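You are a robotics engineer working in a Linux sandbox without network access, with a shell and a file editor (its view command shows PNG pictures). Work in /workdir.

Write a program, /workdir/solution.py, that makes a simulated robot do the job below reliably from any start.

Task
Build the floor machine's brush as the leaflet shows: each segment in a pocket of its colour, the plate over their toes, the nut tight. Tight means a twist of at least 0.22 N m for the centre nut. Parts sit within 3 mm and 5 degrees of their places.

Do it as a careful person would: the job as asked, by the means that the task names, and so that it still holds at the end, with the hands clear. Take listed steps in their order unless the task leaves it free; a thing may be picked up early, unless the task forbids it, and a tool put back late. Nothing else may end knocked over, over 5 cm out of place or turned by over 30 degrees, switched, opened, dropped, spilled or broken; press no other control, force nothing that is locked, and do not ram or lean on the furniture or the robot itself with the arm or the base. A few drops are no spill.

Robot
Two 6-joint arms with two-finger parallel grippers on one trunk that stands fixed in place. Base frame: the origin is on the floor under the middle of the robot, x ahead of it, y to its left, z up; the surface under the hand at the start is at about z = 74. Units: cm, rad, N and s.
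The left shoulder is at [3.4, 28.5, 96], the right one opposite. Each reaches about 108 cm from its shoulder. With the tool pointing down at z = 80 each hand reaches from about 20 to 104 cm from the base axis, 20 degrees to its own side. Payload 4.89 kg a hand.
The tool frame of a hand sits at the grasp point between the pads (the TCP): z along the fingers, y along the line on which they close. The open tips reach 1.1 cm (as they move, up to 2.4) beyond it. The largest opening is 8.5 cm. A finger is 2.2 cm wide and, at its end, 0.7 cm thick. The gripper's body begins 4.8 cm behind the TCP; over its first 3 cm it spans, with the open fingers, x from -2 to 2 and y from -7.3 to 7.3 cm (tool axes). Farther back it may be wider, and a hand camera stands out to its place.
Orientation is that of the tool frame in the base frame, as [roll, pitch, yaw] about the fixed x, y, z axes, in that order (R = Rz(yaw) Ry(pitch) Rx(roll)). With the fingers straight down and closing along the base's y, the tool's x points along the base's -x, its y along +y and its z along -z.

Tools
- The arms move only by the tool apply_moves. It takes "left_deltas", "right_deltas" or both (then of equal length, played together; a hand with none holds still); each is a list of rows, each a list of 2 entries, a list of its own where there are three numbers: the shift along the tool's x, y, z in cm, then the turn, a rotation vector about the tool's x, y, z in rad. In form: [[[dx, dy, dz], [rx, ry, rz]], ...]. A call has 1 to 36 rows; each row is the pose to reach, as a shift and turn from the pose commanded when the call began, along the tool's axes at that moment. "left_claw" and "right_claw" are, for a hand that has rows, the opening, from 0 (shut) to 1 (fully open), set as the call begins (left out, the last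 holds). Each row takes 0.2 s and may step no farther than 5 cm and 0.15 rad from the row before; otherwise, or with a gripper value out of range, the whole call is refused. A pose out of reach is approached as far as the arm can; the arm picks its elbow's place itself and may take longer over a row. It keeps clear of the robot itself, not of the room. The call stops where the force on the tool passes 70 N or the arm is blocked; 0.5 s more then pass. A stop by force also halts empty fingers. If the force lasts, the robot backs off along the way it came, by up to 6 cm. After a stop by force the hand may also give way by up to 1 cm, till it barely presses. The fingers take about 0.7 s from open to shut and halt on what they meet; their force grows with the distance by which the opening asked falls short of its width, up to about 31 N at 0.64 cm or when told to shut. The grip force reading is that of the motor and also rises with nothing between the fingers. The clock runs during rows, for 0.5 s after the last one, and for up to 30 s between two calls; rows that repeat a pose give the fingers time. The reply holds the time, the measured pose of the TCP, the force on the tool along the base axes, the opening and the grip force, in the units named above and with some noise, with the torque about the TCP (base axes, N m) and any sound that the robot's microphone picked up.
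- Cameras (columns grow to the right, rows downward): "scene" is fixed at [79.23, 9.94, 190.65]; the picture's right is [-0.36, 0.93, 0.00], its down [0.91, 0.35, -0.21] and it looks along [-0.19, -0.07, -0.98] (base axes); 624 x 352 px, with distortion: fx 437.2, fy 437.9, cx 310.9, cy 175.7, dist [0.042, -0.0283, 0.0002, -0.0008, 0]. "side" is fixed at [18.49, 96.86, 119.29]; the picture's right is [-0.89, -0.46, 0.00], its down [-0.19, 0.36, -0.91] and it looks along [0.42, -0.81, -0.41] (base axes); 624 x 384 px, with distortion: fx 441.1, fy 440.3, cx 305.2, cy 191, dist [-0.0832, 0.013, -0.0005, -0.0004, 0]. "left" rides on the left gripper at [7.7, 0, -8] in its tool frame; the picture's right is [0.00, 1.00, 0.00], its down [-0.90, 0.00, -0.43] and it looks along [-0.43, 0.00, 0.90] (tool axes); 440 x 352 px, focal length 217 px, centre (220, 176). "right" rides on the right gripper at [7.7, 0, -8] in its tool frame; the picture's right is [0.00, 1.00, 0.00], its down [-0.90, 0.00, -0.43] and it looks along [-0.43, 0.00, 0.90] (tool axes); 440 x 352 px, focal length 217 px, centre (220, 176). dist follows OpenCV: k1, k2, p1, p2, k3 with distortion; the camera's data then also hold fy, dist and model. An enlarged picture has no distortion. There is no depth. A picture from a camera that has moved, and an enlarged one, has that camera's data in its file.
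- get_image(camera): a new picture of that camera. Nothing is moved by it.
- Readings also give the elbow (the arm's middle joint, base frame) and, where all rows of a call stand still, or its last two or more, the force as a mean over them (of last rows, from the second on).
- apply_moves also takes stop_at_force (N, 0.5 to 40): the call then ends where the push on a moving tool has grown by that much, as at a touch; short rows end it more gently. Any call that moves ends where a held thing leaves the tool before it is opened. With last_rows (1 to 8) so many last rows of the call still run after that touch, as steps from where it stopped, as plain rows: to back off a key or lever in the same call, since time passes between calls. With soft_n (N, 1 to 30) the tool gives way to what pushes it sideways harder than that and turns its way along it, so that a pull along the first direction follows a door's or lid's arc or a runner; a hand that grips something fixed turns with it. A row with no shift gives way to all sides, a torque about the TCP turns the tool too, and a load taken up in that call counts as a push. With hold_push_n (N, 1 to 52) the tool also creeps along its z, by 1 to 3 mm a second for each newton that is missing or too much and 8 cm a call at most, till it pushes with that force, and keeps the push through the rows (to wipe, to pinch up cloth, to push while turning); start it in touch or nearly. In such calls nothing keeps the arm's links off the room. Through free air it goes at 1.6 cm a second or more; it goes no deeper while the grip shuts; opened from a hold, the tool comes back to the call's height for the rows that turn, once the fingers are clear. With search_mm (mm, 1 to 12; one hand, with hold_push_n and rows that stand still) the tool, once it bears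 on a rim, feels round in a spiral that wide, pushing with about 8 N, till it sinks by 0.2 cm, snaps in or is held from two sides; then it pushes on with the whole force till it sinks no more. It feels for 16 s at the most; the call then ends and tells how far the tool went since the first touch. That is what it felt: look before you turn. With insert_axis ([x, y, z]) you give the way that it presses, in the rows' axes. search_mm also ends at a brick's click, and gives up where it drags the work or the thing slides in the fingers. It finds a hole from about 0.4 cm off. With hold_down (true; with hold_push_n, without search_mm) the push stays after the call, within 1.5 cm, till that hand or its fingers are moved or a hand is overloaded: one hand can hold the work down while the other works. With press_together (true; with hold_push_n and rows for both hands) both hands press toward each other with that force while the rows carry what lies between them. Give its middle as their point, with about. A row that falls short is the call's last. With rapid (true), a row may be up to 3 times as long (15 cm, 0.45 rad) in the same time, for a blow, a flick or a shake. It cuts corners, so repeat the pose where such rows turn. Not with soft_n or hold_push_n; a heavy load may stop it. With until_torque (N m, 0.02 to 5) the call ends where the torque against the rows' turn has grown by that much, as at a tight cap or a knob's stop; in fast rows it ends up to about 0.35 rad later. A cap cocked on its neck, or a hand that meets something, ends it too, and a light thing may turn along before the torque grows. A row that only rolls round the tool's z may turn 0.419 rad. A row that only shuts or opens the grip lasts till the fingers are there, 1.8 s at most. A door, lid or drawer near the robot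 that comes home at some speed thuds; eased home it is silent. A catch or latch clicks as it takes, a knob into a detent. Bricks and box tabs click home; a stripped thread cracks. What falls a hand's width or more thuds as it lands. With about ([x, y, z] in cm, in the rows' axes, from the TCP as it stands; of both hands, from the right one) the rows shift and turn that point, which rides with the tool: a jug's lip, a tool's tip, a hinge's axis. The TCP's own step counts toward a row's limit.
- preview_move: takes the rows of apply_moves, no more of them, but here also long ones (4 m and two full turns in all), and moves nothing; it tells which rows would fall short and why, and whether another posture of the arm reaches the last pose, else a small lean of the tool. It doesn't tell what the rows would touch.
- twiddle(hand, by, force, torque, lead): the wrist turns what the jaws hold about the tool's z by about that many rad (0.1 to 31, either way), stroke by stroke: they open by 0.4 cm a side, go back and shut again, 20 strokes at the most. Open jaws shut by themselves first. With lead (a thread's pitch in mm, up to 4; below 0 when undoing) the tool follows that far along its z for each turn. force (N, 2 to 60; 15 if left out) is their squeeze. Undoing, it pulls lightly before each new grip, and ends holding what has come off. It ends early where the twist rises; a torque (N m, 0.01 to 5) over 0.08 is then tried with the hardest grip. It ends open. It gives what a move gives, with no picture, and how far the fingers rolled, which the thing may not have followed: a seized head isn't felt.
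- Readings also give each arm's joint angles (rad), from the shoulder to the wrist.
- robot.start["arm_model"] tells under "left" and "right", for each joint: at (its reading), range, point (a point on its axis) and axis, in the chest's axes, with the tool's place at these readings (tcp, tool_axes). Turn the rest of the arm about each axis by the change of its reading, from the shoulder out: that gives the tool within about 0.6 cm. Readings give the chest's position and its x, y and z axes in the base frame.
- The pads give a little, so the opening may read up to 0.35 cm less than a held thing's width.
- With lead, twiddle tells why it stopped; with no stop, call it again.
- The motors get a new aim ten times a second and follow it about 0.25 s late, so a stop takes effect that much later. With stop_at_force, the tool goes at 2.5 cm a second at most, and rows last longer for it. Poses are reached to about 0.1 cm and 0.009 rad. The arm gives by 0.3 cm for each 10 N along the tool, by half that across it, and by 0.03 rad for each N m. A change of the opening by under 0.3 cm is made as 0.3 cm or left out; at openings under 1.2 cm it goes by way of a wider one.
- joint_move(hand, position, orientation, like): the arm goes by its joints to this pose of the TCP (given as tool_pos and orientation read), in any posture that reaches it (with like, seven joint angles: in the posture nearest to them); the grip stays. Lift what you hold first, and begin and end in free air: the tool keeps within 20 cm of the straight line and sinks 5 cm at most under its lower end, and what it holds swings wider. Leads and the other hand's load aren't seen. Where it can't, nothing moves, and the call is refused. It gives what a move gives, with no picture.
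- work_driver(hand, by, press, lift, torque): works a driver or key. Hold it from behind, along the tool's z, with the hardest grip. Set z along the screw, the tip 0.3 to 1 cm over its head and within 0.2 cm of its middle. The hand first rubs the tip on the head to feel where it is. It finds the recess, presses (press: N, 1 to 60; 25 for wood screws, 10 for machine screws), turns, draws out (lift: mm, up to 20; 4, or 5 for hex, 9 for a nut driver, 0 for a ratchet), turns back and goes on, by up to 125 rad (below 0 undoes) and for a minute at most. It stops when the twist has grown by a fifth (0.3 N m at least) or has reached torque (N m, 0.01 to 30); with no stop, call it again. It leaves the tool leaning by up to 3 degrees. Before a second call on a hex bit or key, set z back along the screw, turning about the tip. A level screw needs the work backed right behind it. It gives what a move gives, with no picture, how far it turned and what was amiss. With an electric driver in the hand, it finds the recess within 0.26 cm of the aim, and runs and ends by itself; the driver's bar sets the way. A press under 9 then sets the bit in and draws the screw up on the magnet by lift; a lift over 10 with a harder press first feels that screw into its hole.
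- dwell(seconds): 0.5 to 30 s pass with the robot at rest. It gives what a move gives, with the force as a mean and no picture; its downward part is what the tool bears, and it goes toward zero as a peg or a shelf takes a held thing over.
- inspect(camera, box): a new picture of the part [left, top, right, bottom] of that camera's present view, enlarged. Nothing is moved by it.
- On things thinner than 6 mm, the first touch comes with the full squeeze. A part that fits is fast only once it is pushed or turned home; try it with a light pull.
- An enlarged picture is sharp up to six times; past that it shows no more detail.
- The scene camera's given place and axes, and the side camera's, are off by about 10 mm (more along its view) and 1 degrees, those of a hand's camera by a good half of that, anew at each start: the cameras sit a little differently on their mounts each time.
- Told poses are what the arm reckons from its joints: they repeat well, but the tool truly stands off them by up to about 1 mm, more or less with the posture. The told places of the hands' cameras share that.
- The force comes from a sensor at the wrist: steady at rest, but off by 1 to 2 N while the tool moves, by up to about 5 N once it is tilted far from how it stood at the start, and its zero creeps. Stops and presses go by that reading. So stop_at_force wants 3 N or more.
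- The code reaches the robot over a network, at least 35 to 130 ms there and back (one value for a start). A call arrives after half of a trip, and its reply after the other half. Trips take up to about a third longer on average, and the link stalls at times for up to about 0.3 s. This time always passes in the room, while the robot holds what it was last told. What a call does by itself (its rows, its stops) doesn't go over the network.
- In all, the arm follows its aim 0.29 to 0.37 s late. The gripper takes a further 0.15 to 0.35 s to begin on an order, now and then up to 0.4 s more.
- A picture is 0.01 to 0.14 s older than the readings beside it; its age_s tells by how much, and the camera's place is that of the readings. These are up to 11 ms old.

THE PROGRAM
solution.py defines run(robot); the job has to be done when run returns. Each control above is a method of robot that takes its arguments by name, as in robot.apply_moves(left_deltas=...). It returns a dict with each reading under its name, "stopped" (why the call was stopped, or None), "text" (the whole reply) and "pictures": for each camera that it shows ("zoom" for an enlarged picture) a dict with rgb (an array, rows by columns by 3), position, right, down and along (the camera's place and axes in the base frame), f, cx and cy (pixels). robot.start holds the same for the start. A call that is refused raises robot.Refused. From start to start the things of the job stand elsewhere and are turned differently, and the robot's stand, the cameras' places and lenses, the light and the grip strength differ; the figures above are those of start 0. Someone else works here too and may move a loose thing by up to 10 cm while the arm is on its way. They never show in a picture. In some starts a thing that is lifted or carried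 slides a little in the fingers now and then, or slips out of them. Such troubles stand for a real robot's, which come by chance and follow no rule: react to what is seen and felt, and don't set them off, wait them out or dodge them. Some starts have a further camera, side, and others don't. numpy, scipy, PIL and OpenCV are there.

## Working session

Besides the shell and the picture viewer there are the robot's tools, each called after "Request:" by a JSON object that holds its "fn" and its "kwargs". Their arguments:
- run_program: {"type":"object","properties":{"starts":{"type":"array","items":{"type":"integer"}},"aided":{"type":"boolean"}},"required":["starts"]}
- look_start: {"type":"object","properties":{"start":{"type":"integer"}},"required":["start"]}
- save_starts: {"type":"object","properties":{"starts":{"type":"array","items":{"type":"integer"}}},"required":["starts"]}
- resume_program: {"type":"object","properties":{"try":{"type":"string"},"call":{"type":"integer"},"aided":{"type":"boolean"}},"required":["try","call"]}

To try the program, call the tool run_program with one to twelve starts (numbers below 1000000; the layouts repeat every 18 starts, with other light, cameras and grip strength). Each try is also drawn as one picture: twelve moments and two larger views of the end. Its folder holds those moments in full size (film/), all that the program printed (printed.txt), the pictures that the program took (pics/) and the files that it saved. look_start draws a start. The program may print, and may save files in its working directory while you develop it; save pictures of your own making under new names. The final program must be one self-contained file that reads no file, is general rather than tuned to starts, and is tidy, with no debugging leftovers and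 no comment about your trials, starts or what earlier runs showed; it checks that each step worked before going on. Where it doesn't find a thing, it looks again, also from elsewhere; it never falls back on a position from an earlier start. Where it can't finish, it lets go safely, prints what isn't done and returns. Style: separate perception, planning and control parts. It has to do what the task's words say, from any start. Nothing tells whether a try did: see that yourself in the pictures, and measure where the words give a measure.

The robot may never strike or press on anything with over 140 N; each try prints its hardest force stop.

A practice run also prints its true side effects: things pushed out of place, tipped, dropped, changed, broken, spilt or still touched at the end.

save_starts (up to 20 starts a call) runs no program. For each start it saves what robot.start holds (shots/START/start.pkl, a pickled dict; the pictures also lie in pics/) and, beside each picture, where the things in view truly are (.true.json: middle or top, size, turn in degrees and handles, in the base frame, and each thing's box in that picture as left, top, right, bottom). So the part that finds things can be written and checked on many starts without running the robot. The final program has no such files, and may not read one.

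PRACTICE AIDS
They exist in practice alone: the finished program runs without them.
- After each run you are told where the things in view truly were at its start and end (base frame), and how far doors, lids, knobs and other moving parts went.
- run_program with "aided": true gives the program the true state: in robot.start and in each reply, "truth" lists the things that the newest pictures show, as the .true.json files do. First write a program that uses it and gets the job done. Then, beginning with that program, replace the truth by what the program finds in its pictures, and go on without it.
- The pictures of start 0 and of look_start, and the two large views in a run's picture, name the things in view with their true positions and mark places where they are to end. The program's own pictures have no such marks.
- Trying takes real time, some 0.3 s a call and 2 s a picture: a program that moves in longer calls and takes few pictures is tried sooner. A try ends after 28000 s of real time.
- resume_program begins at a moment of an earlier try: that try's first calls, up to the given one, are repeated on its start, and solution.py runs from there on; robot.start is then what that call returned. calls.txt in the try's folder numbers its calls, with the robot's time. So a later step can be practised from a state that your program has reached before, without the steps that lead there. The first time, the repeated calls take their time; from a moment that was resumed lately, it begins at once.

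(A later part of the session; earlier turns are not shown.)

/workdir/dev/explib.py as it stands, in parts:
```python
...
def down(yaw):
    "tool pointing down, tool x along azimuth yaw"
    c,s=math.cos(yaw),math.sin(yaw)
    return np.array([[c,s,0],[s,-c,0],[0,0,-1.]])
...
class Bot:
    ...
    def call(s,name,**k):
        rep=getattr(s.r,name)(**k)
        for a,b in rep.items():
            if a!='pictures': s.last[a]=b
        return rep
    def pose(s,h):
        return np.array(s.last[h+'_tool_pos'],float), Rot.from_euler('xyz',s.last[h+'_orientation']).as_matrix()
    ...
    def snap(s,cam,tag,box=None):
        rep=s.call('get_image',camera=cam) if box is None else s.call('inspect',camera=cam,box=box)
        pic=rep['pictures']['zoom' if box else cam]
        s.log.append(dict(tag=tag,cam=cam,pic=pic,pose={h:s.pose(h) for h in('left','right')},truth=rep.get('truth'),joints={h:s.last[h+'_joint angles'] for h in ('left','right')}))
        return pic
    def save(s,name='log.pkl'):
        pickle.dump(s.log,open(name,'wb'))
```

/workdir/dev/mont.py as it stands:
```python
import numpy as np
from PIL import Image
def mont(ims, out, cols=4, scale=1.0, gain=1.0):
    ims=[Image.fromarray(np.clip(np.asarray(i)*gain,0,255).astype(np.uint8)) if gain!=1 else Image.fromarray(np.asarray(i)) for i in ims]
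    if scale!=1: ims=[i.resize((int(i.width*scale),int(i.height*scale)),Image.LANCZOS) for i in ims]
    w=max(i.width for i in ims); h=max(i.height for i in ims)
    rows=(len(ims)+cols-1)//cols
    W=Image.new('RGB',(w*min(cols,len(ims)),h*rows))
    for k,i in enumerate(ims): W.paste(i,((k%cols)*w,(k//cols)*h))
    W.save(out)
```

View /workdir/view/a.png

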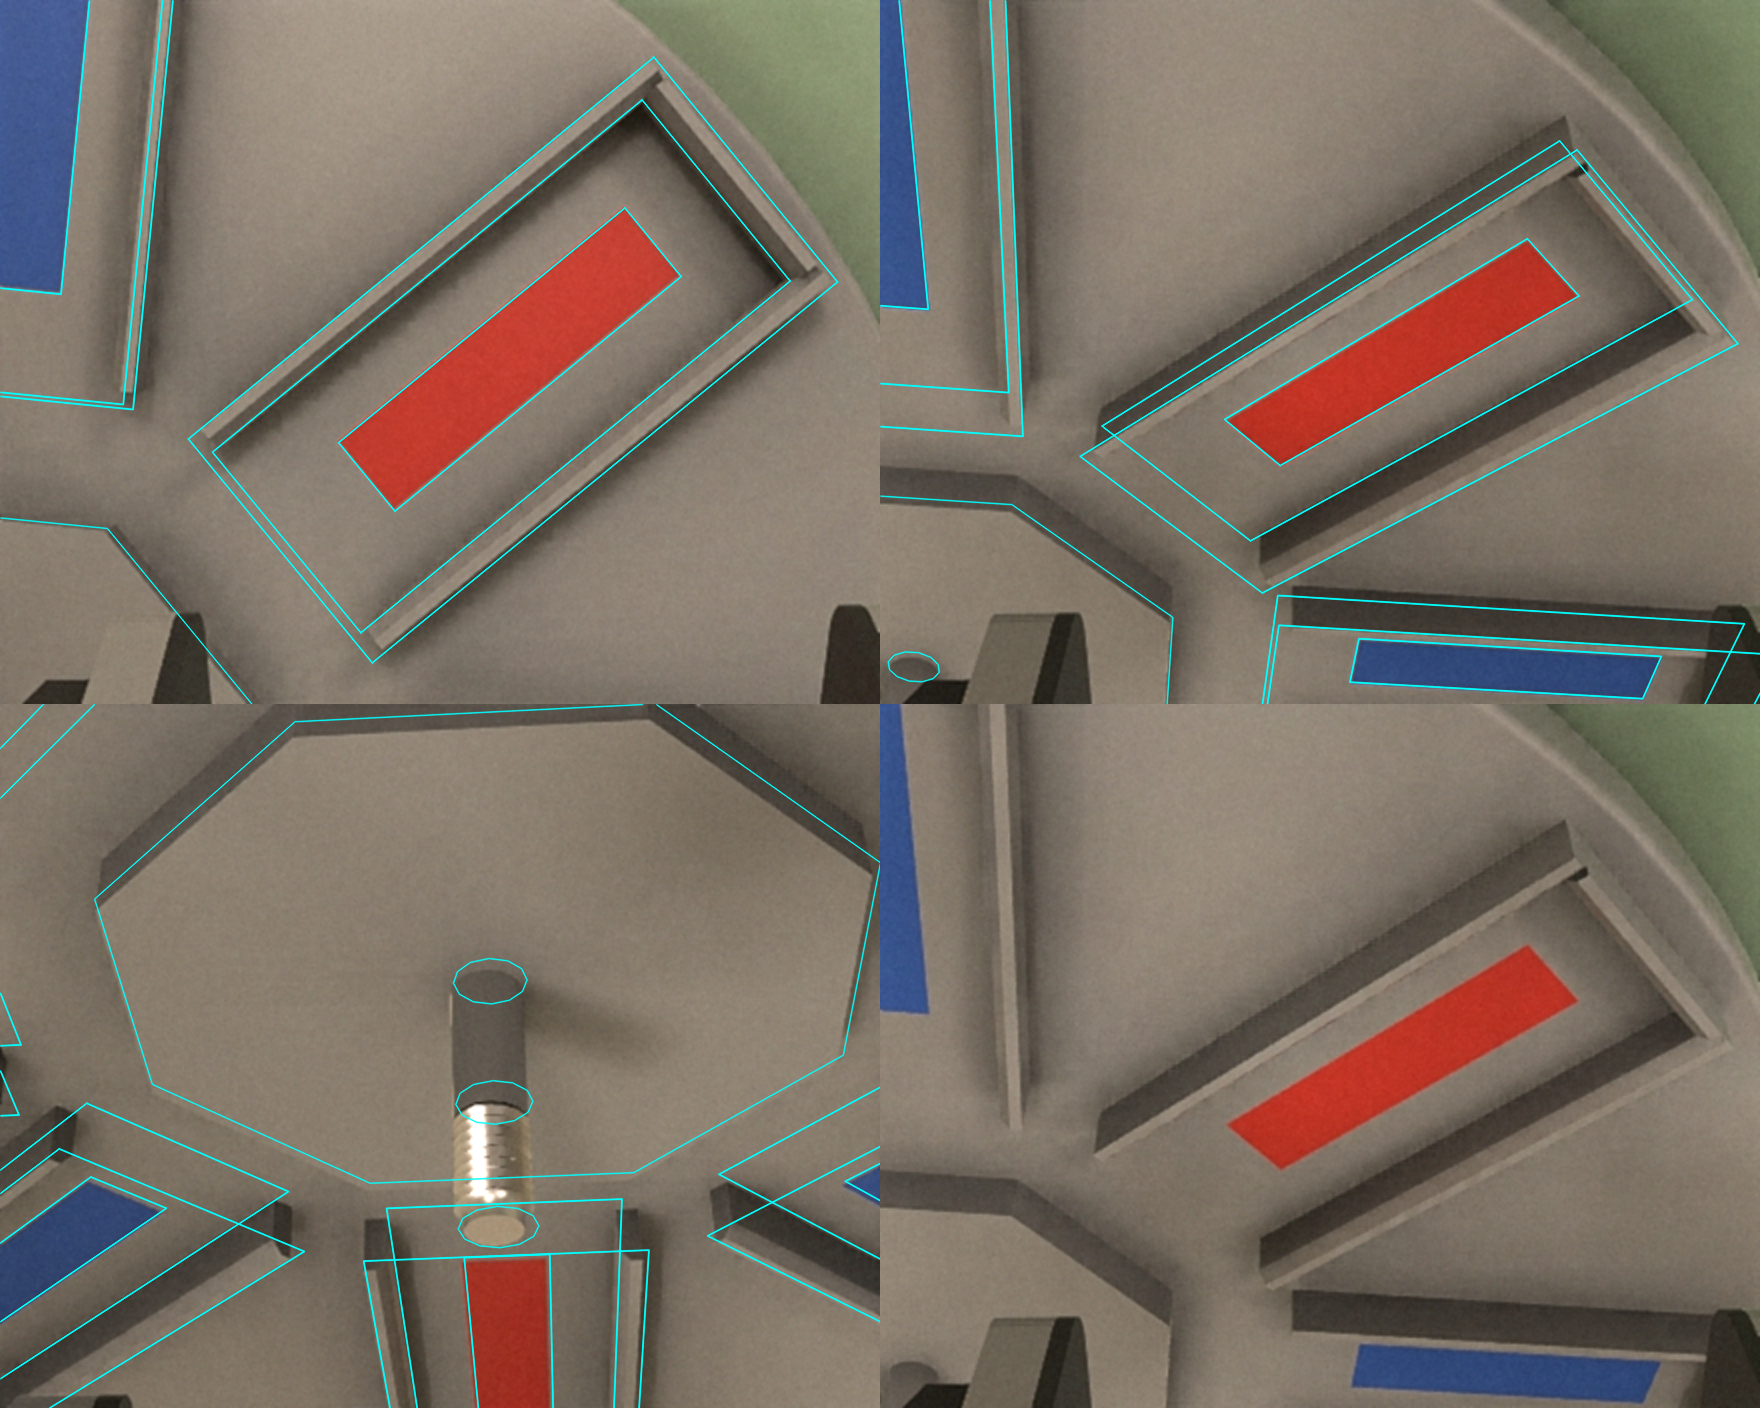

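Request:
{"fn": "run_program", "kwargs": {"starts": [0], "aided": true}}

```text
start 0: the program ran to its end; ended at 46 s after 46 calls; force stops 0; side effects: none; picture: runs/005_start0/film.png
truly, at the start (base frame, cm): brush disc middle [54.9, 7.7, 76.5], turned 3.0 degrees; brush segment middle [75.4, 47.9, 76.5], turned -81.0 degrees; brush segment middle [70.4, 38.9, 76.5], turned 3.0 degrees; brush segment middle [48.3, -31.0, 76.5], turned 60.0 degrees; brush segment middle [73.7, 29.5, 76.5], turned -105.0 degrees; brush segment middle [50.8, -11.4, 76.5], turned -169.0 degrees; brush segment middle [67.8, -43.0, 76.5], turned 119.0 degrees; brush segment middle [56.6, 30.9, 76.5], turned -31.0 degrees; brush segment middle [76.7, -30.8, 76.5], turned -113.0 degrees; clamp plate middle [58.8, 53.2, 74.8], turned 55.0 degrees; centre nut middle [66.2, -16.7, 74.8], turned -38.0 degrees; brush leaflet middle [86.1, -2.6, 87.3], turned -86.0 degrees
truly, at the end (base frame, cm): brush disc middle [54.9, 7.7, 76.5], turned 3.0 degrees; brush segment middle [75.4, 47.9, 76.5], turned -81.0 degrees; brush segment middle [70.4, 38.9, 76.5], turned 3.0 degrees; brush segment middle [48.3, -31.0, 76.5], turned 60.0 degrees; brush segment middle [73.7, 29.5, 76.5], turned -105.0 degrees; brush segment middle [50.8, -11.4, 76.5], turned -169.0 degrees; brush segment middle [67.8, -43.0, 76.5], turned 119.0 degrees; brush segment middle [56.6, 30.9, 76.5], turned -31.0 degrees; brush segment middle [76.7, -30.8, 76.5], turned -113.0 degrees; clamp plate middle [58.8, 53.2, 74.8], turned 55.0 degrees; centre nut middle [66.2, -16.7, 74.8], turned -38.0 degrees; brush leaflet middle [86.1, -2.6, 87.3], turned -86.0 degrees
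force: [0.3, 1.3, 0.7]
right_mean force: [0.4, 1.18, 0.77]
right_moment: [-0.18, 0.05, 0.0]
right_width: 8.53
right_finger_force: 0.1
right_joint angles: [0.047, 0.038, 0.0, 1.925, 1.963, 1.571, 0.047]
right_elbow: [7.6, -41.2, 138.48]
chest position: [0.0, -0.0, 95.98]
chest axes: [[1.0, 0.0, 0.0], [0.0, 1.0, 0.0], [0.0, 0.0, 1.0]]
{'stopped': None, 'text': 'left hand would fall short: row 1 (row 1: joint 3 at its end (1 is at the shoulder); short by 0.8 cm and 0.0 rad; no clear posture reaches the last pose from here; it does with the tool turned by [0.332, -0.401, 0.0] rad about the base axes)', 'left hand would fall short': 'row 1 (row 1: joint 3 at its end (1 is at the shoulder); short by 0.8 cm and 0.0 rad; no clear posture reaches the last pose from here; it does with the tool turned by [0.332, -0.401, 0.0] rad about the base axes)', 'truth': [{'name': 'brush disc', 'centre': [54.9, 7.7, 76.5], 'size': [28.0, 28.0, 5.1], 'yaw': 3.0, 'tilt': 0, 'foot_top_z': [74.0, 79.1]}, {'name': 'brush segment', 'centre': [75.4, 47.9, 76.5], 'size': [9.0, 3.0, 5.1], 'yaw': -81.0, 'tilt': 0, 'foot_top_z': [74.0, 79.1]}, {'name': 'brush segment', 'centre': [70.4, 38.9, 76.5], 'size': [9.0, 3.0, 5.1], 'yaw': 3.0, 'tilt': 0, 'foot_top_z': [74.0, 79.1]}, {'name': 'brush segment', 'centre': [48.3, -31.0, 76.5], 'size': [9.0, 3.0, 5.1], 'yaw': 60.0, 'tilt': 0, 'foot_top_z': [74.0, 79.1]}, {'name': 'brush segment', 'centre': [73.7, 29.5, 76.5], 'size': [9.0, 3.0, 5.1], 'yaw': -105.0, 'tilt': 0, 'foot_top_z': [74.0, 79.1]}, {'name': 'brush segment', 'centre': [50.8, -11.4, 76.5], 'size': [9.0, 3.0, 5.1], 'yaw': -169.0, 'tilt': 0, 'foot_top_z': [74.0, 79.1]}, {'name': 'brush segment', 'centre': [67.8, -43.0, 76.5], 'size': [9.0, 3.0, 5.1], 'yaw': 119.0, 'tilt': 0, 'foot_top_z': [74.0, 79.1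]}, {'name': 'brush segment', 'centre': [56.6, 30.9, 76.5], 'size': [9.0, 3.0, 5.1], 'yaw': -31.0, 'tilt': 0, 'foot_top_z': [74.0, 79.1]}, {'name': 'brush segment', 'centre': [76.7, -30.8, 76.5], 'size': [9.0, 3.0, 5.1], 'yaw': -113.0, 'tilt': 0, 'foot_top_z': [74.0, 79.1]}, {'name': 'clamp plate', 'centre': [58.8, 53.2, 74.8], 'size': [10.0, 9.5, 1.6], 'yaw': 55.0, 'tilt': 0, 'foot_top_z': [74.0, 75.6]}, {'name': 'centre nut', 'centre': [66.2, -16.7, 74.8], 'size': [3.8, 3.8, 1.6], 'yaw': -38.0, 'tilt': 0, 'foot_top_z': [74.0, 75.6]}, {'name': 'brush leaflet', 'centre': [86.1, -2.6, 87.3], 'size': [42.0, 19.3, 26.5], 'yaw': -86.0, 'tilt': 0, 'foot_top_z': [74.0, 100.5]}], 'pictures': {}}
```

```bash
cd /workdir; head -46 runs/005_start0/printed.txt | cut -c1-170
```

```text
left go [50. 25. 85.] -> [49.94 24.97 84.99] rot err [-0.003 -0.003 -0.002] stop None F [0.5, 0.0, 0.2] w 8.53 0.1 t 2.1 []
move  cmd [0. 0. 0.] meas [ 0.006 -0.008 -0.02 ] rot [ 0.001 -0.     0.002] [0.084, 0.195, 0.0, 2.189, 2.384, 1.574, 0.784]
dwell cmd [0. 0. 0.] meas [ 0.006 -0.008 -0.02 ] rot [ 0.001 -0.     0.002] [0.084, 0.195, 0.0, 2.189, 2.384, 1.574, 0.784]
move  cmd [0. 0. 0.] meas [ 0.006 -0.008 -0.01 ] rot [ 0.001 -0.     0.002] [0.084, 0.195, 0.0, 2.189, 2.384, 1.574, 0.784]
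dwell cmd [0. 0. 0.] meas [ 0.006 -0.008 -0.02 ] rot [ 0.001 -0.     0.002] [0.084, 0.195, 0.0, 2.189, 2.384, 1.574, 0.784]
move  cmd [0.05 0.   0.  ] meas [ 0.006 -0.008 -0.02 ] rot [ 0.001 -0.     0.002] [0.084, 0.195, 0.0, 2.189, 2.384, 1.574, 0.784]
dwell cmd [0.05 0.   0.  ] meas [ 0.006 -0.008 -0.02 ] rot [ 0.001 -0.     0.002] [0.084, 0.195, 0.0, 2.189, 2.384, 1.574, 0.784]
move  cmd [0.1 0.  0. ] meas [ 0.006 -0.008 -0.02 ] rot [ 0.001 -0.     0.002] [0.084, 0.195, 0.0, 2.189, 2.384, 1.574, 0.784]
dwell cmd [0.1 0.  0. ] meas [ 0.006 -0.008 -0.02 ] rot [ 0.001 -0.     0.002] [0.084, 0.195, 0.0, 2.189, 2.384, 1.574, 0.784]
move  cmd [0.15 0.   0.  ] meas [ 0.144 -0.062 -0.031] rot [ 0.001 -0.     0.002] [0.087, 0.195, 0.0, 2.189, 2.384, 1.574, 0.787]
dwell cmd [0.15 0.   0.  ] meas [ 0.144 -0.062 -0.031] rot [ 0.001 -0.     0.002] [0.087, 0.195, 0.0, 2.189, 2.384, 1.574, 0.787]
move  cmd [0.1 0.  0. ] meas [ 0.014 -0.001 -0.06 ] rot [ 0.001 -0.     0.002] [0.084, 0.195, 0.0, 2.189, 2.384, 1.574, 0.784]
dwell cmd [0.1 0.  0. ] meas [ 0.014 -0.001 -0.05 ] rot [ 0.001 -0.     0.002] [0.084, 0.195, 0.0, 2.189, 2.384, 1.574, 0.784]
move  cmd [0.05 0.   0.  ] meas [ 0.014 -0.001 -0.05 ] rot [ 0.001 -0.     0.002] [0.084, 0.195, 0.0, 2.189, 2.384, 1.574, 0.784]
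dwell cmd [0.05 0.   0.  ] meas [ 0.014 -0.001 -0.05 ] rot [ 0.001 -0.     0.002] [0.084, 0.195, 0.0, 2.189, 2.384, 1.574, 0.784]
move  cmd [0. 0. 0.] meas [-0.091 -0.063 -0.05 ] rot [ 0.001 -0.     0.002] [0.082, 0.197, 0.0, 2.187, 2.384, 1.574, 0.784]
dwell cmd [0. 0. 0.] meas [-0.083 -0.057 -0.04 ] rot [ 0.001 -0.     0.002] [0.082, 0.197, 0.0, 2.187, 2.384, 1.574, 0.784]
move  cmd [0.   0.05 0.  ] meas [-0.089 -0.049 -0.04 ] rot [ 0.001 -0.     0.002] [0.082, 0.197, 0.0, 2.187, 2.384, 1.574, 0.784]
dwell cmd [0.   0.05 0.  ] meas [-0.083 -0.057 -0.04 ] rot [ 0.001 -0.     0.002] [0.082, 0.197, 0.0, 2.187, 2.384, 1.574, 0.784]
move  cmd [0.  0.1 0. ] meas [-0.007  0.086 -0.05 ] rot [ 0.001 -0.     0.002] [0.082, 0.194, 0.0, 2.19, 2.386, 1.574, 0.782]
dwell cmd [0.  0.1 0. ] meas [-0.015  0.079 -0.05 ] rot [ 0.001 -0.     0.002] [0.082, 0.194, 0.0, 2.19, 2.386, 1.574, 0.782]
move  cmd [0.   0.05 0.  ] meas [-0.015  0.079 -0.05 ] rot [ 0.001 -0.     0.002] [0.082, 0.194, 0.0, 2.19, 2.386, 1.574, 0.782]
dwell cmd [0.   0.05 0.  ] meas [-0.015  0.079 -0.05 ] rot [ 0.001 -0.     0.002] [0.082, 0.194, 0.0, 2.19, 2.386, 1.574, 0.782]
move  cmd [0. 0. 0.] meas [-0.054 -0.045 -0.03 ] rot [ 0.001 -0.     0.002] [0.082, 0.197, 0.0, 2.187, 2.384, 1.574, 0.784]
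dwell cmd [0. 0. 0.] meas [-0.054 -0.045 -0.03 ] rot [ 0.001 -0.     0.002] [0.082, 0.197, 0.0, 2.187, 2.384, 1.574, 0.784]
move  cmd [0. 0. 1.] meas [ 0.023 -0.011  0.97 ] rot [ 0.001 -0.     0.002] [0.084, 0.216, 0.0, 2.197, 2.416, 1.574, 0.784]
dwell cmd [0. 0. 1.] meas [ 0.017 -0.004  0.97 ] rot [ 0.001 -0.     0.002] [0.084, 0.216, 0.0, 2.197, 2.416, 1.574, 0.784]
move  cmd [0. 0. 2.] meas [-0.011 -0.032  1.96 ] rot [ 0.001 -0.     0.002] [0.084, 0.239, 0.0, 2.206, 2.445, 1.574, 0.784]
dwell cmd [0. 0. 2.] meas [-0.003 -0.026  1.96 ] rot [ 0.001 -0.     0.002] [0.084, 0.239, 0.0, 2.206, 2.447, 1.574, 0.784]
move  cmd [0. 0. 1.] meas [-0.02  -0.022  1.01 ] rot [ 0.001 -0.     0.002] [0.084, 0.218, 0.0, 2.199, 2.417, 1.574, 0.784]
dwell cmd [0. 0. 1.] meas [-0.02  -0.022  1.01 ] rot [ 0.001 -0.     0.002] [0.084, 0.218, 0.0, 2.197, 2.417, 1.574, 0.784]
move  cmd [0. 0. 0.] meas [-0.01  -0.035 -0.   ] rot [ 0.001 -0.     0.002] [0.084, 0.195, 0.0, 2.189, 2.386, 1.574, 0.784]
dwell cmd [0. 0. 0.] meas [-0.01  -0.035 -0.   ] rot [ 0.001 -0.     0.002] [0.084, 0.197, 0.0, 2.189, 2.386, 1.574, 0.784]
move  cmd [2. 0. 0.] meas [ 1.966 -0.08  -0.006] rot [ 0.001 -0.002 -0.   ] [0.115, 0.178, 0.0, 2.211, 2.393, 1.576, 0.817]
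dwell cmd [2. 0. 0.] meas [ 1.952 -0.079 -0.006] rot [ 0.001 -0.001  0.002] [0.115, 0.178, 0.0, 2.211, 2.391, 1.574, 0.815]
move  cmd [0. 0. 0.] meas [-0.02  -0.069  0.01 ] rot [0.001 0.001 0.002] [0.084, 0.197, 0.0, 2.187, 2.384, 1.573, 0.784]
dwell cmd [0. 0. 0.] meas [-0.013 -0.077  0.02 ] rot [ 0.001 -0.001  0.002] [0.084, 0.197, 0.0, 2.187, 2.386, 1.574, 0.784]
move  cmd [0. 2. 0.] meas [-0.056  1.956  0.025] rot [ 0.002 -0.001  0.002] [0.049, 0.161, 0.0, 2.236, 2.398, 1.573, 0.75]
dwell cmd [0. 2. 0.] meas [-0.035  1.947  0.015] rot [ 0.001 -0.001  0.002] [0.051, 0.161, 0.0, 2.234, 2.396, 1.574, 0.752]
move  cmd [0. 0. 0.] meas [-0.038 -0.032  0.   ] rot [-0.001 -0.001  0.002] [0.084, 0.197, 0.0, 2.187, 2.384, 1.576, 0.785]
dwell cmd [0. 0. 0.] meas [-0.045 -0.025  0.   ] rot [ 0.001 -0.001  0.002] [0.082, 0.197, 0.0, 2.189, 2.386, 1.574, 0.784]
[44.13 20.04 92.92] [-0.644  0.765  0.002] [ 0.331  0.281 -0.901]
[44.13 20.04 92.92] [-0.644  0.765  0.002] [ 0.33   0.281 -0.901]
[44.13 20.04 92.92] [-0.644  0.765  0.002] [ 0.33   0.281 -0.901]
time: 46.0
left_tool_pos: [49.99, 24.98, 84.99]
```

```bash
cd /workdir; cat >> dev/explib.py <<'EOF'
class Bot2(Bot):
    def __init__(s,robot):
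        super().__init__(robot); s.cmd={h:s.pose(h) for h in ('left','right')}; s.quiet=False
    def go(s,h,p,R=None,step=4.5,claw=None,hold=0,**k):
        p0,R0=s.cmd[h]
        if R is None: R=R0
        if p is None: p=p0
        p=np.array(p,float)
        d=R0.T@(p-p0); rv=Rot.from_matrix(R0.T@R).as_rotvec()
        n=min(36,max(1,int(math.ceil(max(np.linalg.norm(d)/step,np.linalg.norm(rv)/0.14)))))
        rows=[[list(d*(i+1)/n),list(rv*(i+1)/n)] for i in range(n)]
        rows+= [rows[-1]]*min(hold,36-n)
        a={h+'_deltas':rows}
        if claw is not None: a[h+'_claw']=claw
        rep=s.call('apply_moves',**a,**k)
        p1,R1=s.pose(h)
        if rep['stopped'] or 'hold_push_n' in k:
            u=p-p0
            s.cmd[h]=(p0+u*np.dot(p1-p0,u)/np.dot(u,u),R) if np.dot(u,u)>1e-6 and 'hold_push_n' not in k else (p1,R1)
        else: s.cmd[h]=(p,R)
        if not s.quiet: print(h[0],'go',p,'err',p1-p,'rot',Rot.from_matrix(R.T@R1).as_rotvec(),'stop',(rep['stopped'] or '')[:20],'F',rep.get(h+'_wrist_force'),'w',rep.get(h+'_width'),rep.get(h+'_finger_force'),'t',rep.get('time'))
        return rep
    def truth(s,name,zmin=0):
        rep=s.call('get_image',camera='scene')
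        print('TRUTH',[(t['centre'],t['yaw'],t['tilt'],t['foot_top_z']) for t in rep['truth'] if name in t['name'] and t['centre'][2]>zmin])
    def extra(s,rep):
        print('   TEXT',[l for l in rep['text'].split('\n') if not l.startswith(('left_','right_','chest','time','left joints','right joints'))])
EOF
cat > dev/e4.py <<'EOF'
def run(robot):
    b=Bot2(robot); pi=math.pi
    D=np.array([54.95,7.75,0]); dy=math.radians(3.3)
    for S,a,k,flip in (([56.6,30.9],-31,2,1),):
        a=math.radians(a); u=np.array([math.cos(a),math.sin(a),0])
        G=np.array([S[0]+.05,S[1]+.05,0])+0.5*u
        R=down(a+pi*flip)
        b.go('left',G+[0,0,86],R,claw=0.6,hold=1)
        b.go('left',G+[0,0,77.25],R,hold=1)
        rep=b.go('left',None,claw=0,hold=4); gp=b.pose('left')[0]
        b.go('left',G+[0,0,86],R,hold=3)
        pa=dy+k*pi/4; u=np.array([math.cos(pa),math.sin(pa),0]); R2=down(pa+pi*flip); w=np.array([-u[1],u[0],0])
        T=D+9.0*u
        b.go('left',T+[0,0,86],R2,hold=1)
        b.quiet=True
        for du,dw in [(0,0),(.1,0),(.2,0),(.3,0),(-.1,0),(-.2,0),(-.3,0),(0,.1),(0,.2),(0,.3),(0,-.1),(0,-.2),(0,-.3),(0,0)]:
            Q=T+du*u+dw*w
            b.go('left',T+[0,0,81]+u*1+w*1,R2)
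            b.go('left',Q+[0,0,80],R2,hold=1); p0=b.pose('left')[0]
            rep=b.go('left',Q+[0,0,78],R2,step=0.15,stop_at_force=4); p=b.pose('left')[0]
            print(du,dw,'before',round((p0-T)@u,2),round((p0-T)@w,2),'after',round((p-T)@u,2),round((p-T)@w,2),'z',p[2],rep['left_wrist_force'])
            if (du,dw)!=(0,0) or rep['time']<20: b.go('left',Q+[0,0,80],R2)
        b.truth('seg',77)
        b.go('left',T+[0,0,p[2]+0.15],R2)
        for d in (u,-u,w,-w):
            rep=b.go('left',T+[0,0,p[2]+0.15]+0.6*d,R2,step=0.05,stop_at_force=3); q=b.pose('left')[0]
            print('slide',round((q-T)@u,2),round((q-T)@w,2),rep['stopped'] is not None,rep['left_wrist_force']); b.truth('',76.45) if 0 else None
            b.go('left',T+[0,0,p[2]+0.15],R2)
        b.quiet=False
        b.go('left',None,claw=0.5,hold=4)
        b.go('left',T+[0,0,88],R2,hold=1); b.truth('seg',77); b.truth('disc')
    P=np.array([58.85,53.25,0])
    b.go('left',P+[0,0,88],down(pi),claw=0.65); b.go('left',P+[0,0,76.9],hold=1); b.go('left',None,claw=0,hold=4); b.snap('left','held')
    b.go('left',P+[0,0,88]);b.extra(b.call('dwell',seconds=1)); print(b.last['left_mean force']); b.snap('left','held')
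    b.go('left',D+[0,0,88]); b.go('left',D+[0,0,84],hold=1); b.snap('left','held'); b.truth('plate')
    b.go('left',D+[0,0,82.3],hold=1); b.snap('left','held')
    b.go('left',D+[0,0,78],step=0.15,stop_at_force=4); b.snap('left','held'); b.truth('plate')
    if b.pose('left')[0][2]>80:
        b.extra(b.go('left',None,hold=20,hold_push_n=8,search_mm=4)); b.truth('plate')
        b.go('left',b.cmd['left'][0]*[1,1,0]+[0,0,78],step=0.15,stop_at_force=4);b.truth('plate')
    b.go('left',None,claw=0.6,hold=4); b.go('left',D+[0,0,88]); b.snap('left','after'); b.truth('plate')
    b.go('left',[45,35,95])
    N=np.array([66.25,-16.65,0])
    b.go('right',N+[0,0,88],down(pi),claw=0.7); b.go('right',N+[0,0,76.7],hold=1); b.go('right',None,claw=0,hold=4); b.snap('right','held')
    b.go('right',N+[0,0,88]);b.extra(b.call('dwell',seconds=1)); print(b.last['right_mean force'])
    b.go('right',D+[0,0,88]); b.go('right',D+[0,0,82.5],hold=1); b.snap('right','held'); b.truth('nut')
    b.go('right',D+[0,0,79],step=0.15,stop_at_force=4); b.snap('right','held'); b.truth('nut')
    b.snap('side','side',[280,160,410,240])
    b.save()
EOF
cat dev/explib.py dev/e4.py > solution.py
```

```text
(no output)
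```

Request:
{"fn": "run_program", "kwargs": {"starts": [0], "aided": true}}

```text
start 0: the program ran to its end; ended at 148 s after 113 calls; force stops 0; side effects: brush nut is still touched; picture: runs/006_start0/film.png
truly, at the start (base frame, cm): brush disc middle [54.9, 7.7, 76.5], turned 3.0 degrees; brush segment middle [75.4, 47.9, 76.5], turned -81.0 degrees; brush segment middle [70.4, 38.9, 76.5], turned 3.0 degrees; brush segment middle [48.3, -31.0, 76.5], turned 60.0 degrees; brush segment middle [73.7, 29.5, 76.5], turned -105.0 degrees; brush segment middle [50.8, -11.4, 76.5], turned -169.0 degrees; brush segment middle [67.8, -43.0, 76.5], turned 119.0 degrees; brush segment middle [56.6, 30.9, 76.5], turned -31.0 degrees; brush segment middle [76.7, -30.8, 76.5], turned -113.0 degrees; clamp plate middle [58.8, 53.2, 74.8], turned 55.0 degrees; centre nut middle [66.2, -16.7, 74.8], turned -38.0 degrees; brush leaflet middle [86.1, -2.6, 87.3], turned -86.0 degrees
truly, at the end (base frame, cm): brush disc middle [55.0, 7.7, 76.5], turned 3.0 degrees; brush segment middle [75.4, 47.9, 76.5], turned -81.0 degrees; brush segment middle [70.4, 38.9, 76.5], turned 3.0 degrees; brush segment middle [48.3, -31.0, 76.5], turned 60.0 degrees; brush segment middle [73.7, 29.5, 76.5], turned -105.0 degrees; brush segment middle [50.8, -11.4, 76.5], turned -169.0 degrees; brush segment middle [67.8, -43.0, 76.5], turned 119.0 degrees; brush segment middle [54.5, 16.2, 77.9], turned 93.0 degrees; brush segment middle [76.7, -30.8, 76.5], turned -113.0 degrees; clamp plate middle [55.0, 7.7, 76.9], turned 55.0 degrees; centre nut middle [55.0, 7.7, 79.3], turned -37.0 degrees; brush leaflet middle [86.1, -2.6, 87.3], turned -86.0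 degrees
.3 t 114.5
l go [54.95  7.75 84.  ] err [-0.01 -0.09 -0.02] rot [ 0.002  0.003 -0.002] stop  F [0.2, -0.1, -1.8] w 3.21 30.9 t 116.5
TRUTH [([54.9, 7.7, 81.9], 55.0, 0, [81.1, 82.7])]
l go [54.95  7.75 82.3 ] err [ 0.   -0.07  0.05] rot [ 0.002  0.003 -0.002] stop  F [0.4, 0.1, -1.9] w 3.21 30.9 t 117.8
l go [54.95  7.75 78.  ] err [-0.02 -0.05  3.97] rot [ 0.002  0.003 -0.002] stop stopped in row 5 (le F [0.3, 0.1, -2.0] w 3.21 30.8 t 119.6
TRUTH [([54.9, 7.7, 79.9], 55.0, 0, [79.1, 80.7])]
l go [54.95  7.75 81.97] err [ 0.1  -0.02 -2.95] rot [-0.009  0.    -0.002] stop stopped in row 19 (l F [0.3, -0.1, -1.8] w 3.21 30.6 t 124.2
   TEXT ['the left tool went since the first touch: [0.09, 0.02, -2.95]', 'stopped in row 19 (left hand): it sank and bears again, or is held from two sides; the commanded pose is now the measured one']
TRUTH [([55.0, 7.7, 77.0], 55.0, 1, [76.1, 77.8])]
l go [55.05  7.73 78.  ] err [ 0.02 -0.01  1.03] rot [ 0.002  0.    -0.   ] stop stopped in row 3 (le F [0.0, -0.3, -2.3] w 3.21 30.6 t 125.5
TRUTH [([55.0, 7.7, 77.0], 55.0, 1, [76.1, 77.8])]
l go [55.05  7.73 79.03] err [ 0.02 -0.01  0.01] rot [ 0.002  0.    -0.   ] stop  F [0.0, 0.0, 0.1] w 5.17 0.1 t 127.9
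l go [54.95  7.75 88.  ] err [ 0.02 -0.03  0.02] rot [ 0.002 -0.002 -0.   ] stop  F [0.0, -0.2, -0.3] w 5.17 0.0 t 129.0
TRUTH [([55.0, 7.7, 76.9], 55.0, 1, [76.1, 77.8])]
l go [45. 35. 95.] err [ 0.05 -0.04 -0.01] rot [ 0.005 -0.003 -0.   ] stop  F [0.4, 0.0, -0.3] w 5.17 0.1 t 131.3
r go [ 66.25 -16.65  88.  ] err [-0.03 -0.01  0.03] rot [ 0.004  0.002 -0.002] stop  F [-0.5, 1.0, 0.8] w 5.92 0.1 t 133.0
r go [ 66.25 -16.65  76.7 ] err [ 0.05 -0.04  0.01] rot [-0.001  0.    -0.001] stop  F [-0.5, 1.3, 0.7] w 5.92 0.1 t 134.6
r go [ 66.25 -16.65  76.7 ] err [ 0.05 -0.04  0.01] rot [-0.001 -0.002 -0.001] stop  F [-0.4, 1.3, 0.7] w 3.77 31.2 t 136.7
r go [ 66.25 -16.65  88.  ] err [-0.03 -0.05 -0.03] rot [-0.001  0.    -0.001] stop  F [0.2, 1.1, 0.2] w 3.77 30.5 t 138.1
   TEXT []
[-0.01, 0.87, 0.38]
r go [54.95  7.75 88.  ] err [ 0.04 -0.11 -0.03] rot [-0.001 -0.002 -0.001] stop  F [0.9, 0.9, 0.3] w 3.77 30.7 t 142.4
r go [54.95  7.75 82.5 ] err [ 0.06  0.02 -0.02] rot [-0.001 -0.002 -0.001] stop  F [0.0, 1.3, 0.4] w 3.77 31.0 t 144.6
TRUTH [([54.9, 7.8, 80.6], -38.0, 0, [79.8, 81.4])]
r go [54.95  7.75 79.  ] err [ 0.04 -0.02  2.28] rot [-0.002 -0.002 -0.001] stop stopped in row 10 (r F [0.3, -0.2, 1.5] w 3.77 30.8 t 147.5
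TRUTH [([55.0, 7.7, 79.3], -37.0, 0, [78.5, 80.1])]
```

```bash
cd /workdir; head -42 runs/006_start0/printed.txt | cut -c1-220; tail -3 runs/006_start0/calls.txt; python3 -c "
import pickle,sys
sys.path.insert(0,'dev')
from mont import *
L=pickle.load(open('runs/006_start0/log.pkl','rb'))
mont([l['pic']['rgb'] for l in L if l['tag'] in('held','after')][1:],'view/a.png',4,1,1.4)
"
```

```text
l go [57.079 30.692 86.   ] err [-0.019 -0.062 -0.08 ] rot [-0.001 -0.002 -0.   ] stop  F [0.1, -0.3, 0.5] w 5.12 0.1 t 2.1
l go [57.079 30.692 77.25 ] err [-0.039 -0.022 -0.03 ] rot [-0.001 -0.002 -0.   ] stop  F [0.6, 0.2, -0.1] w 5.12 0.0 t 3.4
l go [57.079 30.692 77.25 ] err [-0.049 -0.012 -0.02 ] rot [-0.001 -0.002 -0.   ] stop  F [0.5, 0.2, 0.0] w 3.0 30.7 t 5.5
l go [57.079 30.692 86.   ] err [ 0.001 -0.002 -0.03 ] rot [-0.001 -0.002 -0.   ] stop  F [0.3, 0.3, -0.8] w 3.0 30.8 t 7.2
l go [54.432 16.735 86.   ] err [ 0.028 -0.035 -0.04 ] rot [-0.001 -0.     0.004] stop  F [-0.1, 0.7, -0.7] w 3.0 30.3 t 11.3
0 0 before -0.09 -0.0 after -0.01 0.02 z 78.63 [0.2, -0.1, 0.3]
0.1 0 before 0.06 0.06 after 0.01 0.0 z 79.27 [-0.2, -0.1, -0.7]
0.2 0 before 0.2 -0.01 after 0.21 -0.03 z 79.43 [0.1, -0.7, 0.8]
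0.3 0 before 0.29 0.03 after 0.28 -0.0 z 79.43 [0.0, -0.1, 0.5]
-0.1 0 before -0.08 0.01 after -0.09 -0.02 z 78.62 [0.3, 0.0, 1.1]
-0.2 0 before -0.23 0.02 after -0.27 -0.04 z 79.3 [0.0, 0.0, 0.4]
-0.3 0 before -0.32 0.0 after -0.33 -0.05 z 79.28 [0.4, 0.4, 0.2]
0 0.1 before -0.07 0.11 after -0.03 0.05 z 78.62 [0.3, -0.1, 0.4]
0 0.2 before -0.0 0.2 after -0.02 0.09 z 79.24 [1.0, -0.1, -0.6]
0 0.3 before -0.05 0.3 after -0.06 0.32 z 79.43 [0.5, -0.1, 0.3]
0 -0.1 before -0.03 -0.08 after -0.06 -0.04 z 79.29 [-0.6, -0.1, 0.1]
0 -0.2 before -0.06 -0.21 after -0.07 -0.26 z 79.42 [0.3, 0.2, 0.5]
0 -0.3 before 0.0 -0.24 after -0.02 -0.31 z 79.43 [0.1, -0.3, 0.8]
0 0 before -0.06 0.08 after -0.03 0.0 z 78.62 [-0.3, -0.1, 1.2]
TRUTH [([54.4, 16.2, 78.0], 93.0, 0, [75.4, 80.5])]
slide 0.01 0.05 True [0.5, -0.9, -0.3]
slide -0.09 -0.0 True [-0.2, 0.5, -0.3]
slide -0.05 0.13 True [0.3, -0.1, -0.5]
slide -0.01 -0.46 False [-3.2, -0.9, -0.7]
l go [54.432 16.735 78.77 ] err [ 0.008 -0.055  0.02 ] rot [0.002 0.    0.003] stop  F [0.2, 0.1, -0.1] w 4.28 0.1 t 98.7
l go [54.432 16.735 88.   ] err [-0.022 -0.045 -0.01 ] rot [0.002 0.    0.003] stop  F [0.2, -0.3, -0.3] w 4.33 0.1 t 100.2
TRUTH [([54.6, 16.2, 77.9], 93.0, 0, [75.4, 80.5])]
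TRUTH [([55.1, 7.8, 76.5], 3.0, 0, [74.0, 79.1])]
l go [58.85 53.25 88.  ] err [-0.03  0.04 -0.02] rot [ 0.005 -0.    -0.002] stop  F [0.1, 0.5, 0.7] w 5.47 0.2 t 103.6
l go [58.85 53.25 76.9 ] err [-0.03 -0.02  0.  ] rot [ 0.002  0.003 -0.002] stop  F [0.1, -0.5, 0.5] w 5.47 0.0 t 105.1
l go [58.85 53.25 76.9 ] err [-0.03 -0.03  0.  ] rot [ 0.002  0.002 -0.002] stop  F [-0.1, -0.7, 0.5] w 3.21 30.7 t 107.6
l go [58.85 53.25 88.  ] err [-0.01 -0.03 -0.06] rot [ 0.002  0.003 -0.002] stop  F [0.0, -0.4, -3.0] w 3.21 30.6 t 109.0
   TEXT []
[0.04, -0.36, -2.66]
l go [54.95  7.75 88.  ] err [ 0.03  0.08 -0.04] rot [ 0.002  0.003 -0.002] stop  F [-0.1, -0.1, -2.4] w 3.21 30.3 t 114.5
l go [54.95  7.75 84.  ] err [-0.01 -0.09 -0.02] rot [ 0.002  0.003 -0.002] stop  F [0.2, -0.1, -1.8] w 3.21 30.9 t 116.5
TRUTH [([54.9, 7.7, 81.9], 55.0, 0, [81.1, 82.7])]
l go [54.95  7.75 82.3 ] err [ 0.   -0.07  0.05] rot [ 0.002  0.003 -0.002] stop  F [0.4, 0.1, -1.9] w 3.21 30.9 t 117.8
l go [54.95  7.75 78.  ] err [-0.02 -0.05  3.97] rot [ 0.002  0.003 -0.002] stop stopped in row 5 (le F [0.3, 0.1, -2.0] w 3.21 30.8 t 119.6
TRUTH [([54.9, 7.7, 79.9], 55.0, 0, [79.1, 80.7])]
l go [54.95  7.75 81.97] err [ 0.1  -0.02 -2.95] rot [-0.009  0.    -0.002] stop stopped in row 19 (l F [0.3, -0.1, -1.8] w 3.21 30.6 t 124.2
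   TEXT ['the left tool went since the first touch: [0.09, 0.02, -2.95]', 'stopped in row 19 (left hand): it sank and bears again, or is held from two sides; the commanded pose is now the measured one']
111 147.6 s get_image
112 147.7 s get_image
113 147.8 s inspect
```

View /workdir/view/a.png

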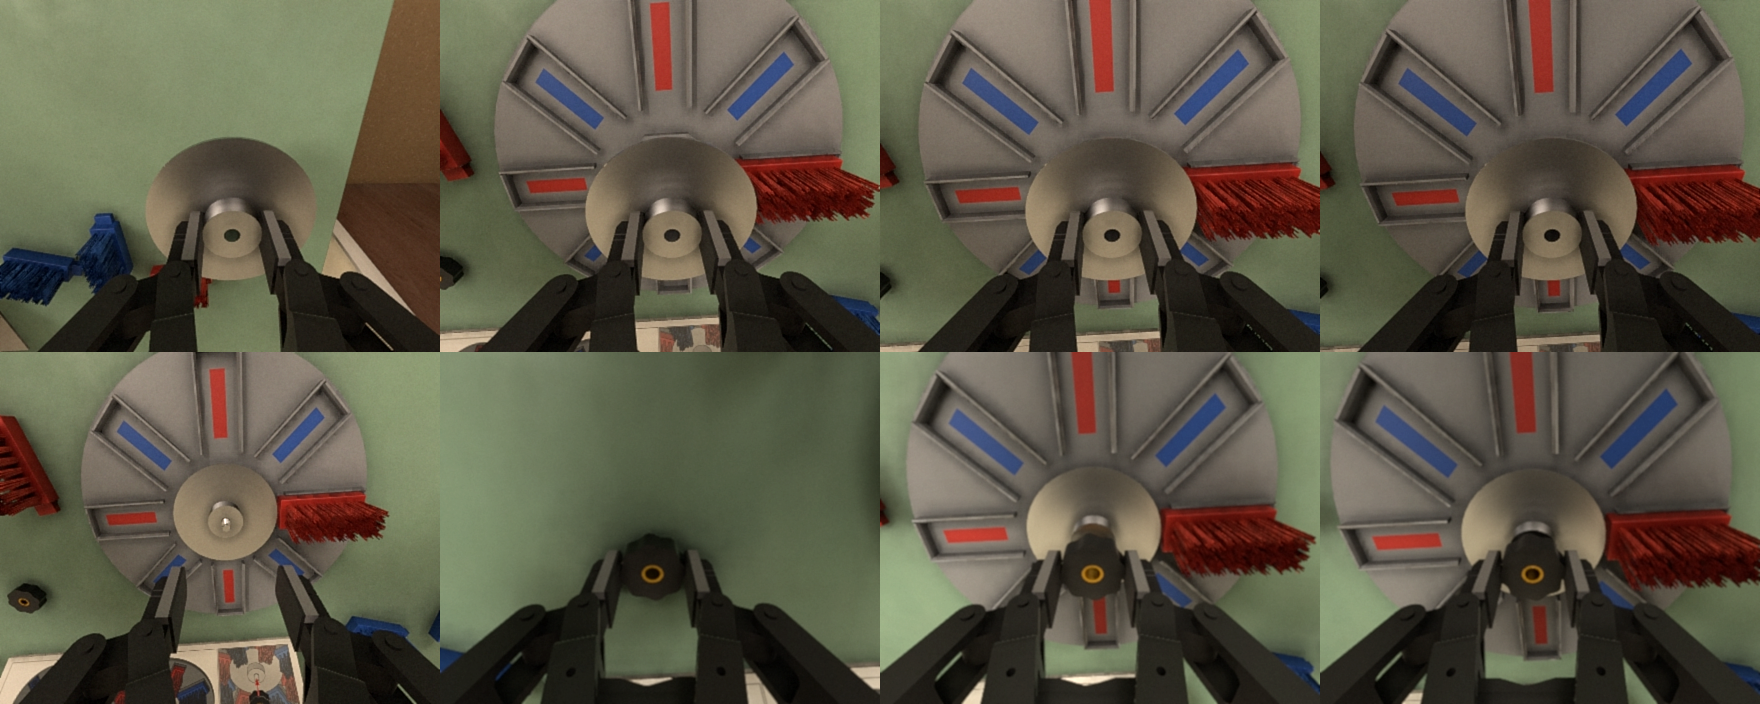

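```bash
cd /workdir; cat > dev/e5.py <<'EOF'
def run(robot):
    rep=robot.dwell(seconds=0.5)
    robot.start.update({k:v for k,v in rep.items() if k!='pictures'})
    b=Bot2(robot); pi=math.pi
    def st(rep):
        b.extra(rep); print('   ',{k[6:]:rep[k] for k in rep if k.startswith('right_') and 'elbow' not in k},rep['time'], rep['stopped']); b.truth('nut'); b.truth('disc')
    st(b.call('twiddle',hand='right',by=6.28,force=15,torque=0.3,lead=1.25))
    st(b.call('twiddle',hand='right',by=6.28,force=15,torque=0.3,lead=1.25))
    for i in range(3):
        rep=b.call('twiddle',hand='right',by=31,force=15,torque=0.3,lead=1.25); st(rep); print(list(rep))
        b.snap('right','held'); b.snap('side','side',[280,160,410,240])
    b.save()
EOF
cat dev/explib.py dev/e5.py > solution.py
```

```text
(no output)
```

Request:
{"fn": "resume_program", "kwargs": {"try": "006_start0", "call": 113, "aided": true}}

```text
start 0: the program ran to its end; ended at 352 s after 22 calls; force stops 0; side effects: none; picture: runs/007_start0/film.png
truly, at the start (base frame, cm): brush disc middle [54.9, 7.7, 76.5], turned 3.0 degrees; brush segment middle [75.4, 47.9, 76.5], turned -81.0 degrees; brush segment middle [70.4, 38.9, 76.5], turned 3.0 degrees; brush segment middle [48.3, -31.0, 76.5], turned 60.0 degrees; brush segment middle [73.7, 29.5, 76.5], turned -105.0 degrees; brush segment middle [50.8, -11.4, 76.5], turned -169.0 degrees; brush segment middle [67.8, -43.0, 76.5], turned 119.0 degrees; brush segment middle [56.6, 30.9, 76.5], turned -31.0 degrees; brush segment middle [76.7, -30.8, 76.5], turned -113.0 degrees; clamp plate middle [58.8, 53.2, 74.8], turned 55.0 degrees; centre nut middle [66.2, -16.7, 74.8], turned -38.0 degrees; brush leaflet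 middle [86.1, -2.6, 87.3], turned -86.0 degrees
truly, at the end (base frame, cm): brush disc middle [55.0, 7.7, 76.5], turned 3.0 degrees; brush segment middle [75.4, 47.9, 76.5], turned -81.0 degrees; brush segment middle [70.4, 38.9, 76.5], turned 3.0 degrees; brush segment middle [48.3, -31.0, 76.5], turned 60.0 degrees; brush segment middle [73.7, 29.5, 76.5], turned -105.0 degrees; brush segment middle [50.8, -11.4, 76.5], turned -169.0 degrees; brush segment middle [67.8, -43.0, 76.5], turned 119.0 degrees; brush segment middle [54.6, 16.2, 78.0], turned 93.0 degrees; brush segment middle [76.7, -30.8, 76.5], turned -113.0 degrees; clamp plate middle [55.0, 7.7, 76.9], turned 55.0 degrees; centre nut middle [55.0, 7.7, 78.5], turned 139.0 degrees; brush leaflet middle [86.1, -2.6, 87.3], turned -86.0 degrees
.7], 26.0, 0, [77.9, 79.5])]
TRUTH [([55.0, 7.7, 76.5], 3.0, 0, [74.0, 79.1])]
['stopped', 'text', 'time', 'left_tool_pos', 'left_orientation', 'left_wrist_force', 'left_mean force', 'left_moment', 'left_width', 'left_finger_force', 'left_joint angles', 'left_elbow', 'right_tool_pos', 'right_orientation', 'right_wrist_force', 'right_mean force', 'right_moment', 'right_width', 'right_finger_force', 'right_joint angles', 'right_elbow', 'chest position', 'chest axes', 'fingers rolled', 'strokes', 'truth', 'pictures']
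   TEXT ['fingers rolled: 10.524', 'strokes: 6', 'stopped: the twist at the wrist rose to the torque asked for']
    {'tool_pos': [54.94, 7.68, 80.52], 'orientation': [3.135, -0.003, -2.632], 'wrist_force': [-0.1, 1.1, -0.4], 'mean force': [-0.09, 1.08, -0.37], 'moment': [-0.15, 0.01, 0.01], 'width': 5.52, 'finger_force': 0.2, 'joint angles': [0.597, 0.698, 0.0, 1.525, 2.22, 1.564, 0.087]} 337.4 the twist at the wrist rose to the torque asked for
TRUTH [([55.0, 7.7, 78.5], 140.0, 0, [77.7, 79.3])]
TRUTH [([55.0, 7.7, 76.5], 3.0, 0, [74.0, 79.1])]
['stopped', 'text', 'time', 'left_tool_pos', 'left_orientation', 'left_wrist_force', 'left_mean force', 'left_moment', 'left_width', 'left_finger_force', 'left_joint angles', 'left_elbow', 'right_tool_pos', 'right_orientation', 'right_wrist_force', 'right_mean force', 'right_moment', 'right_width', 'right_finger_force', 'right_joint angles', 'right_elbow', 'chest position', 'chest axes', 'fingers rolled', 'strokes', 'truth', 'pictures']
   TEXT ['fingers rolled: 0.0', 'strokes: 2', 'stopped: the twist at the wrist rose to the torque asked for']
    {'tool_pos': [54.93, 7.68, 80.54], 'orientation': [3.136, -0.004, -2.665], 'wrist_force': [0.1, 0.6, 0.3], 'mean force': [-0.11, 0.61, 0.28], 'moment': [-0.1, 0.02, 0.02], 'width': 5.32, 'finger_force': 0.0, 'joint angles': [0.597, 0.698, 0.0, 1.525, 2.22, 1.566, 0.12]} 351.1 the twist at the wrist rose to the torque asked for
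TRUTH [([55.0, 7.7, 78.5], 139.0, 0, [77.7, 79.3])]
TRUTH [([55.0, 7.7, 76.5], 3.0, 0, [74.0, 79.1])]
['stopped', 'text', 'time', 'left_tool_pos', 'left_orientation', 'left_wrist_force', 'left_mean force', 'left_moment', 'left_width', 'left_finger_force', 'left_joint angles', 'left_elbow', 'right_tool_pos', 'right_orientation', 'right_wrist_force', 'right_mean force', 'right_moment', 'right_width', 'right_finger_force', 'right_joint angles', 'right_elbow', 'chest position', 'chest axes', 'fingers rolled', 'strokes', 'truth', 'pictures']
```

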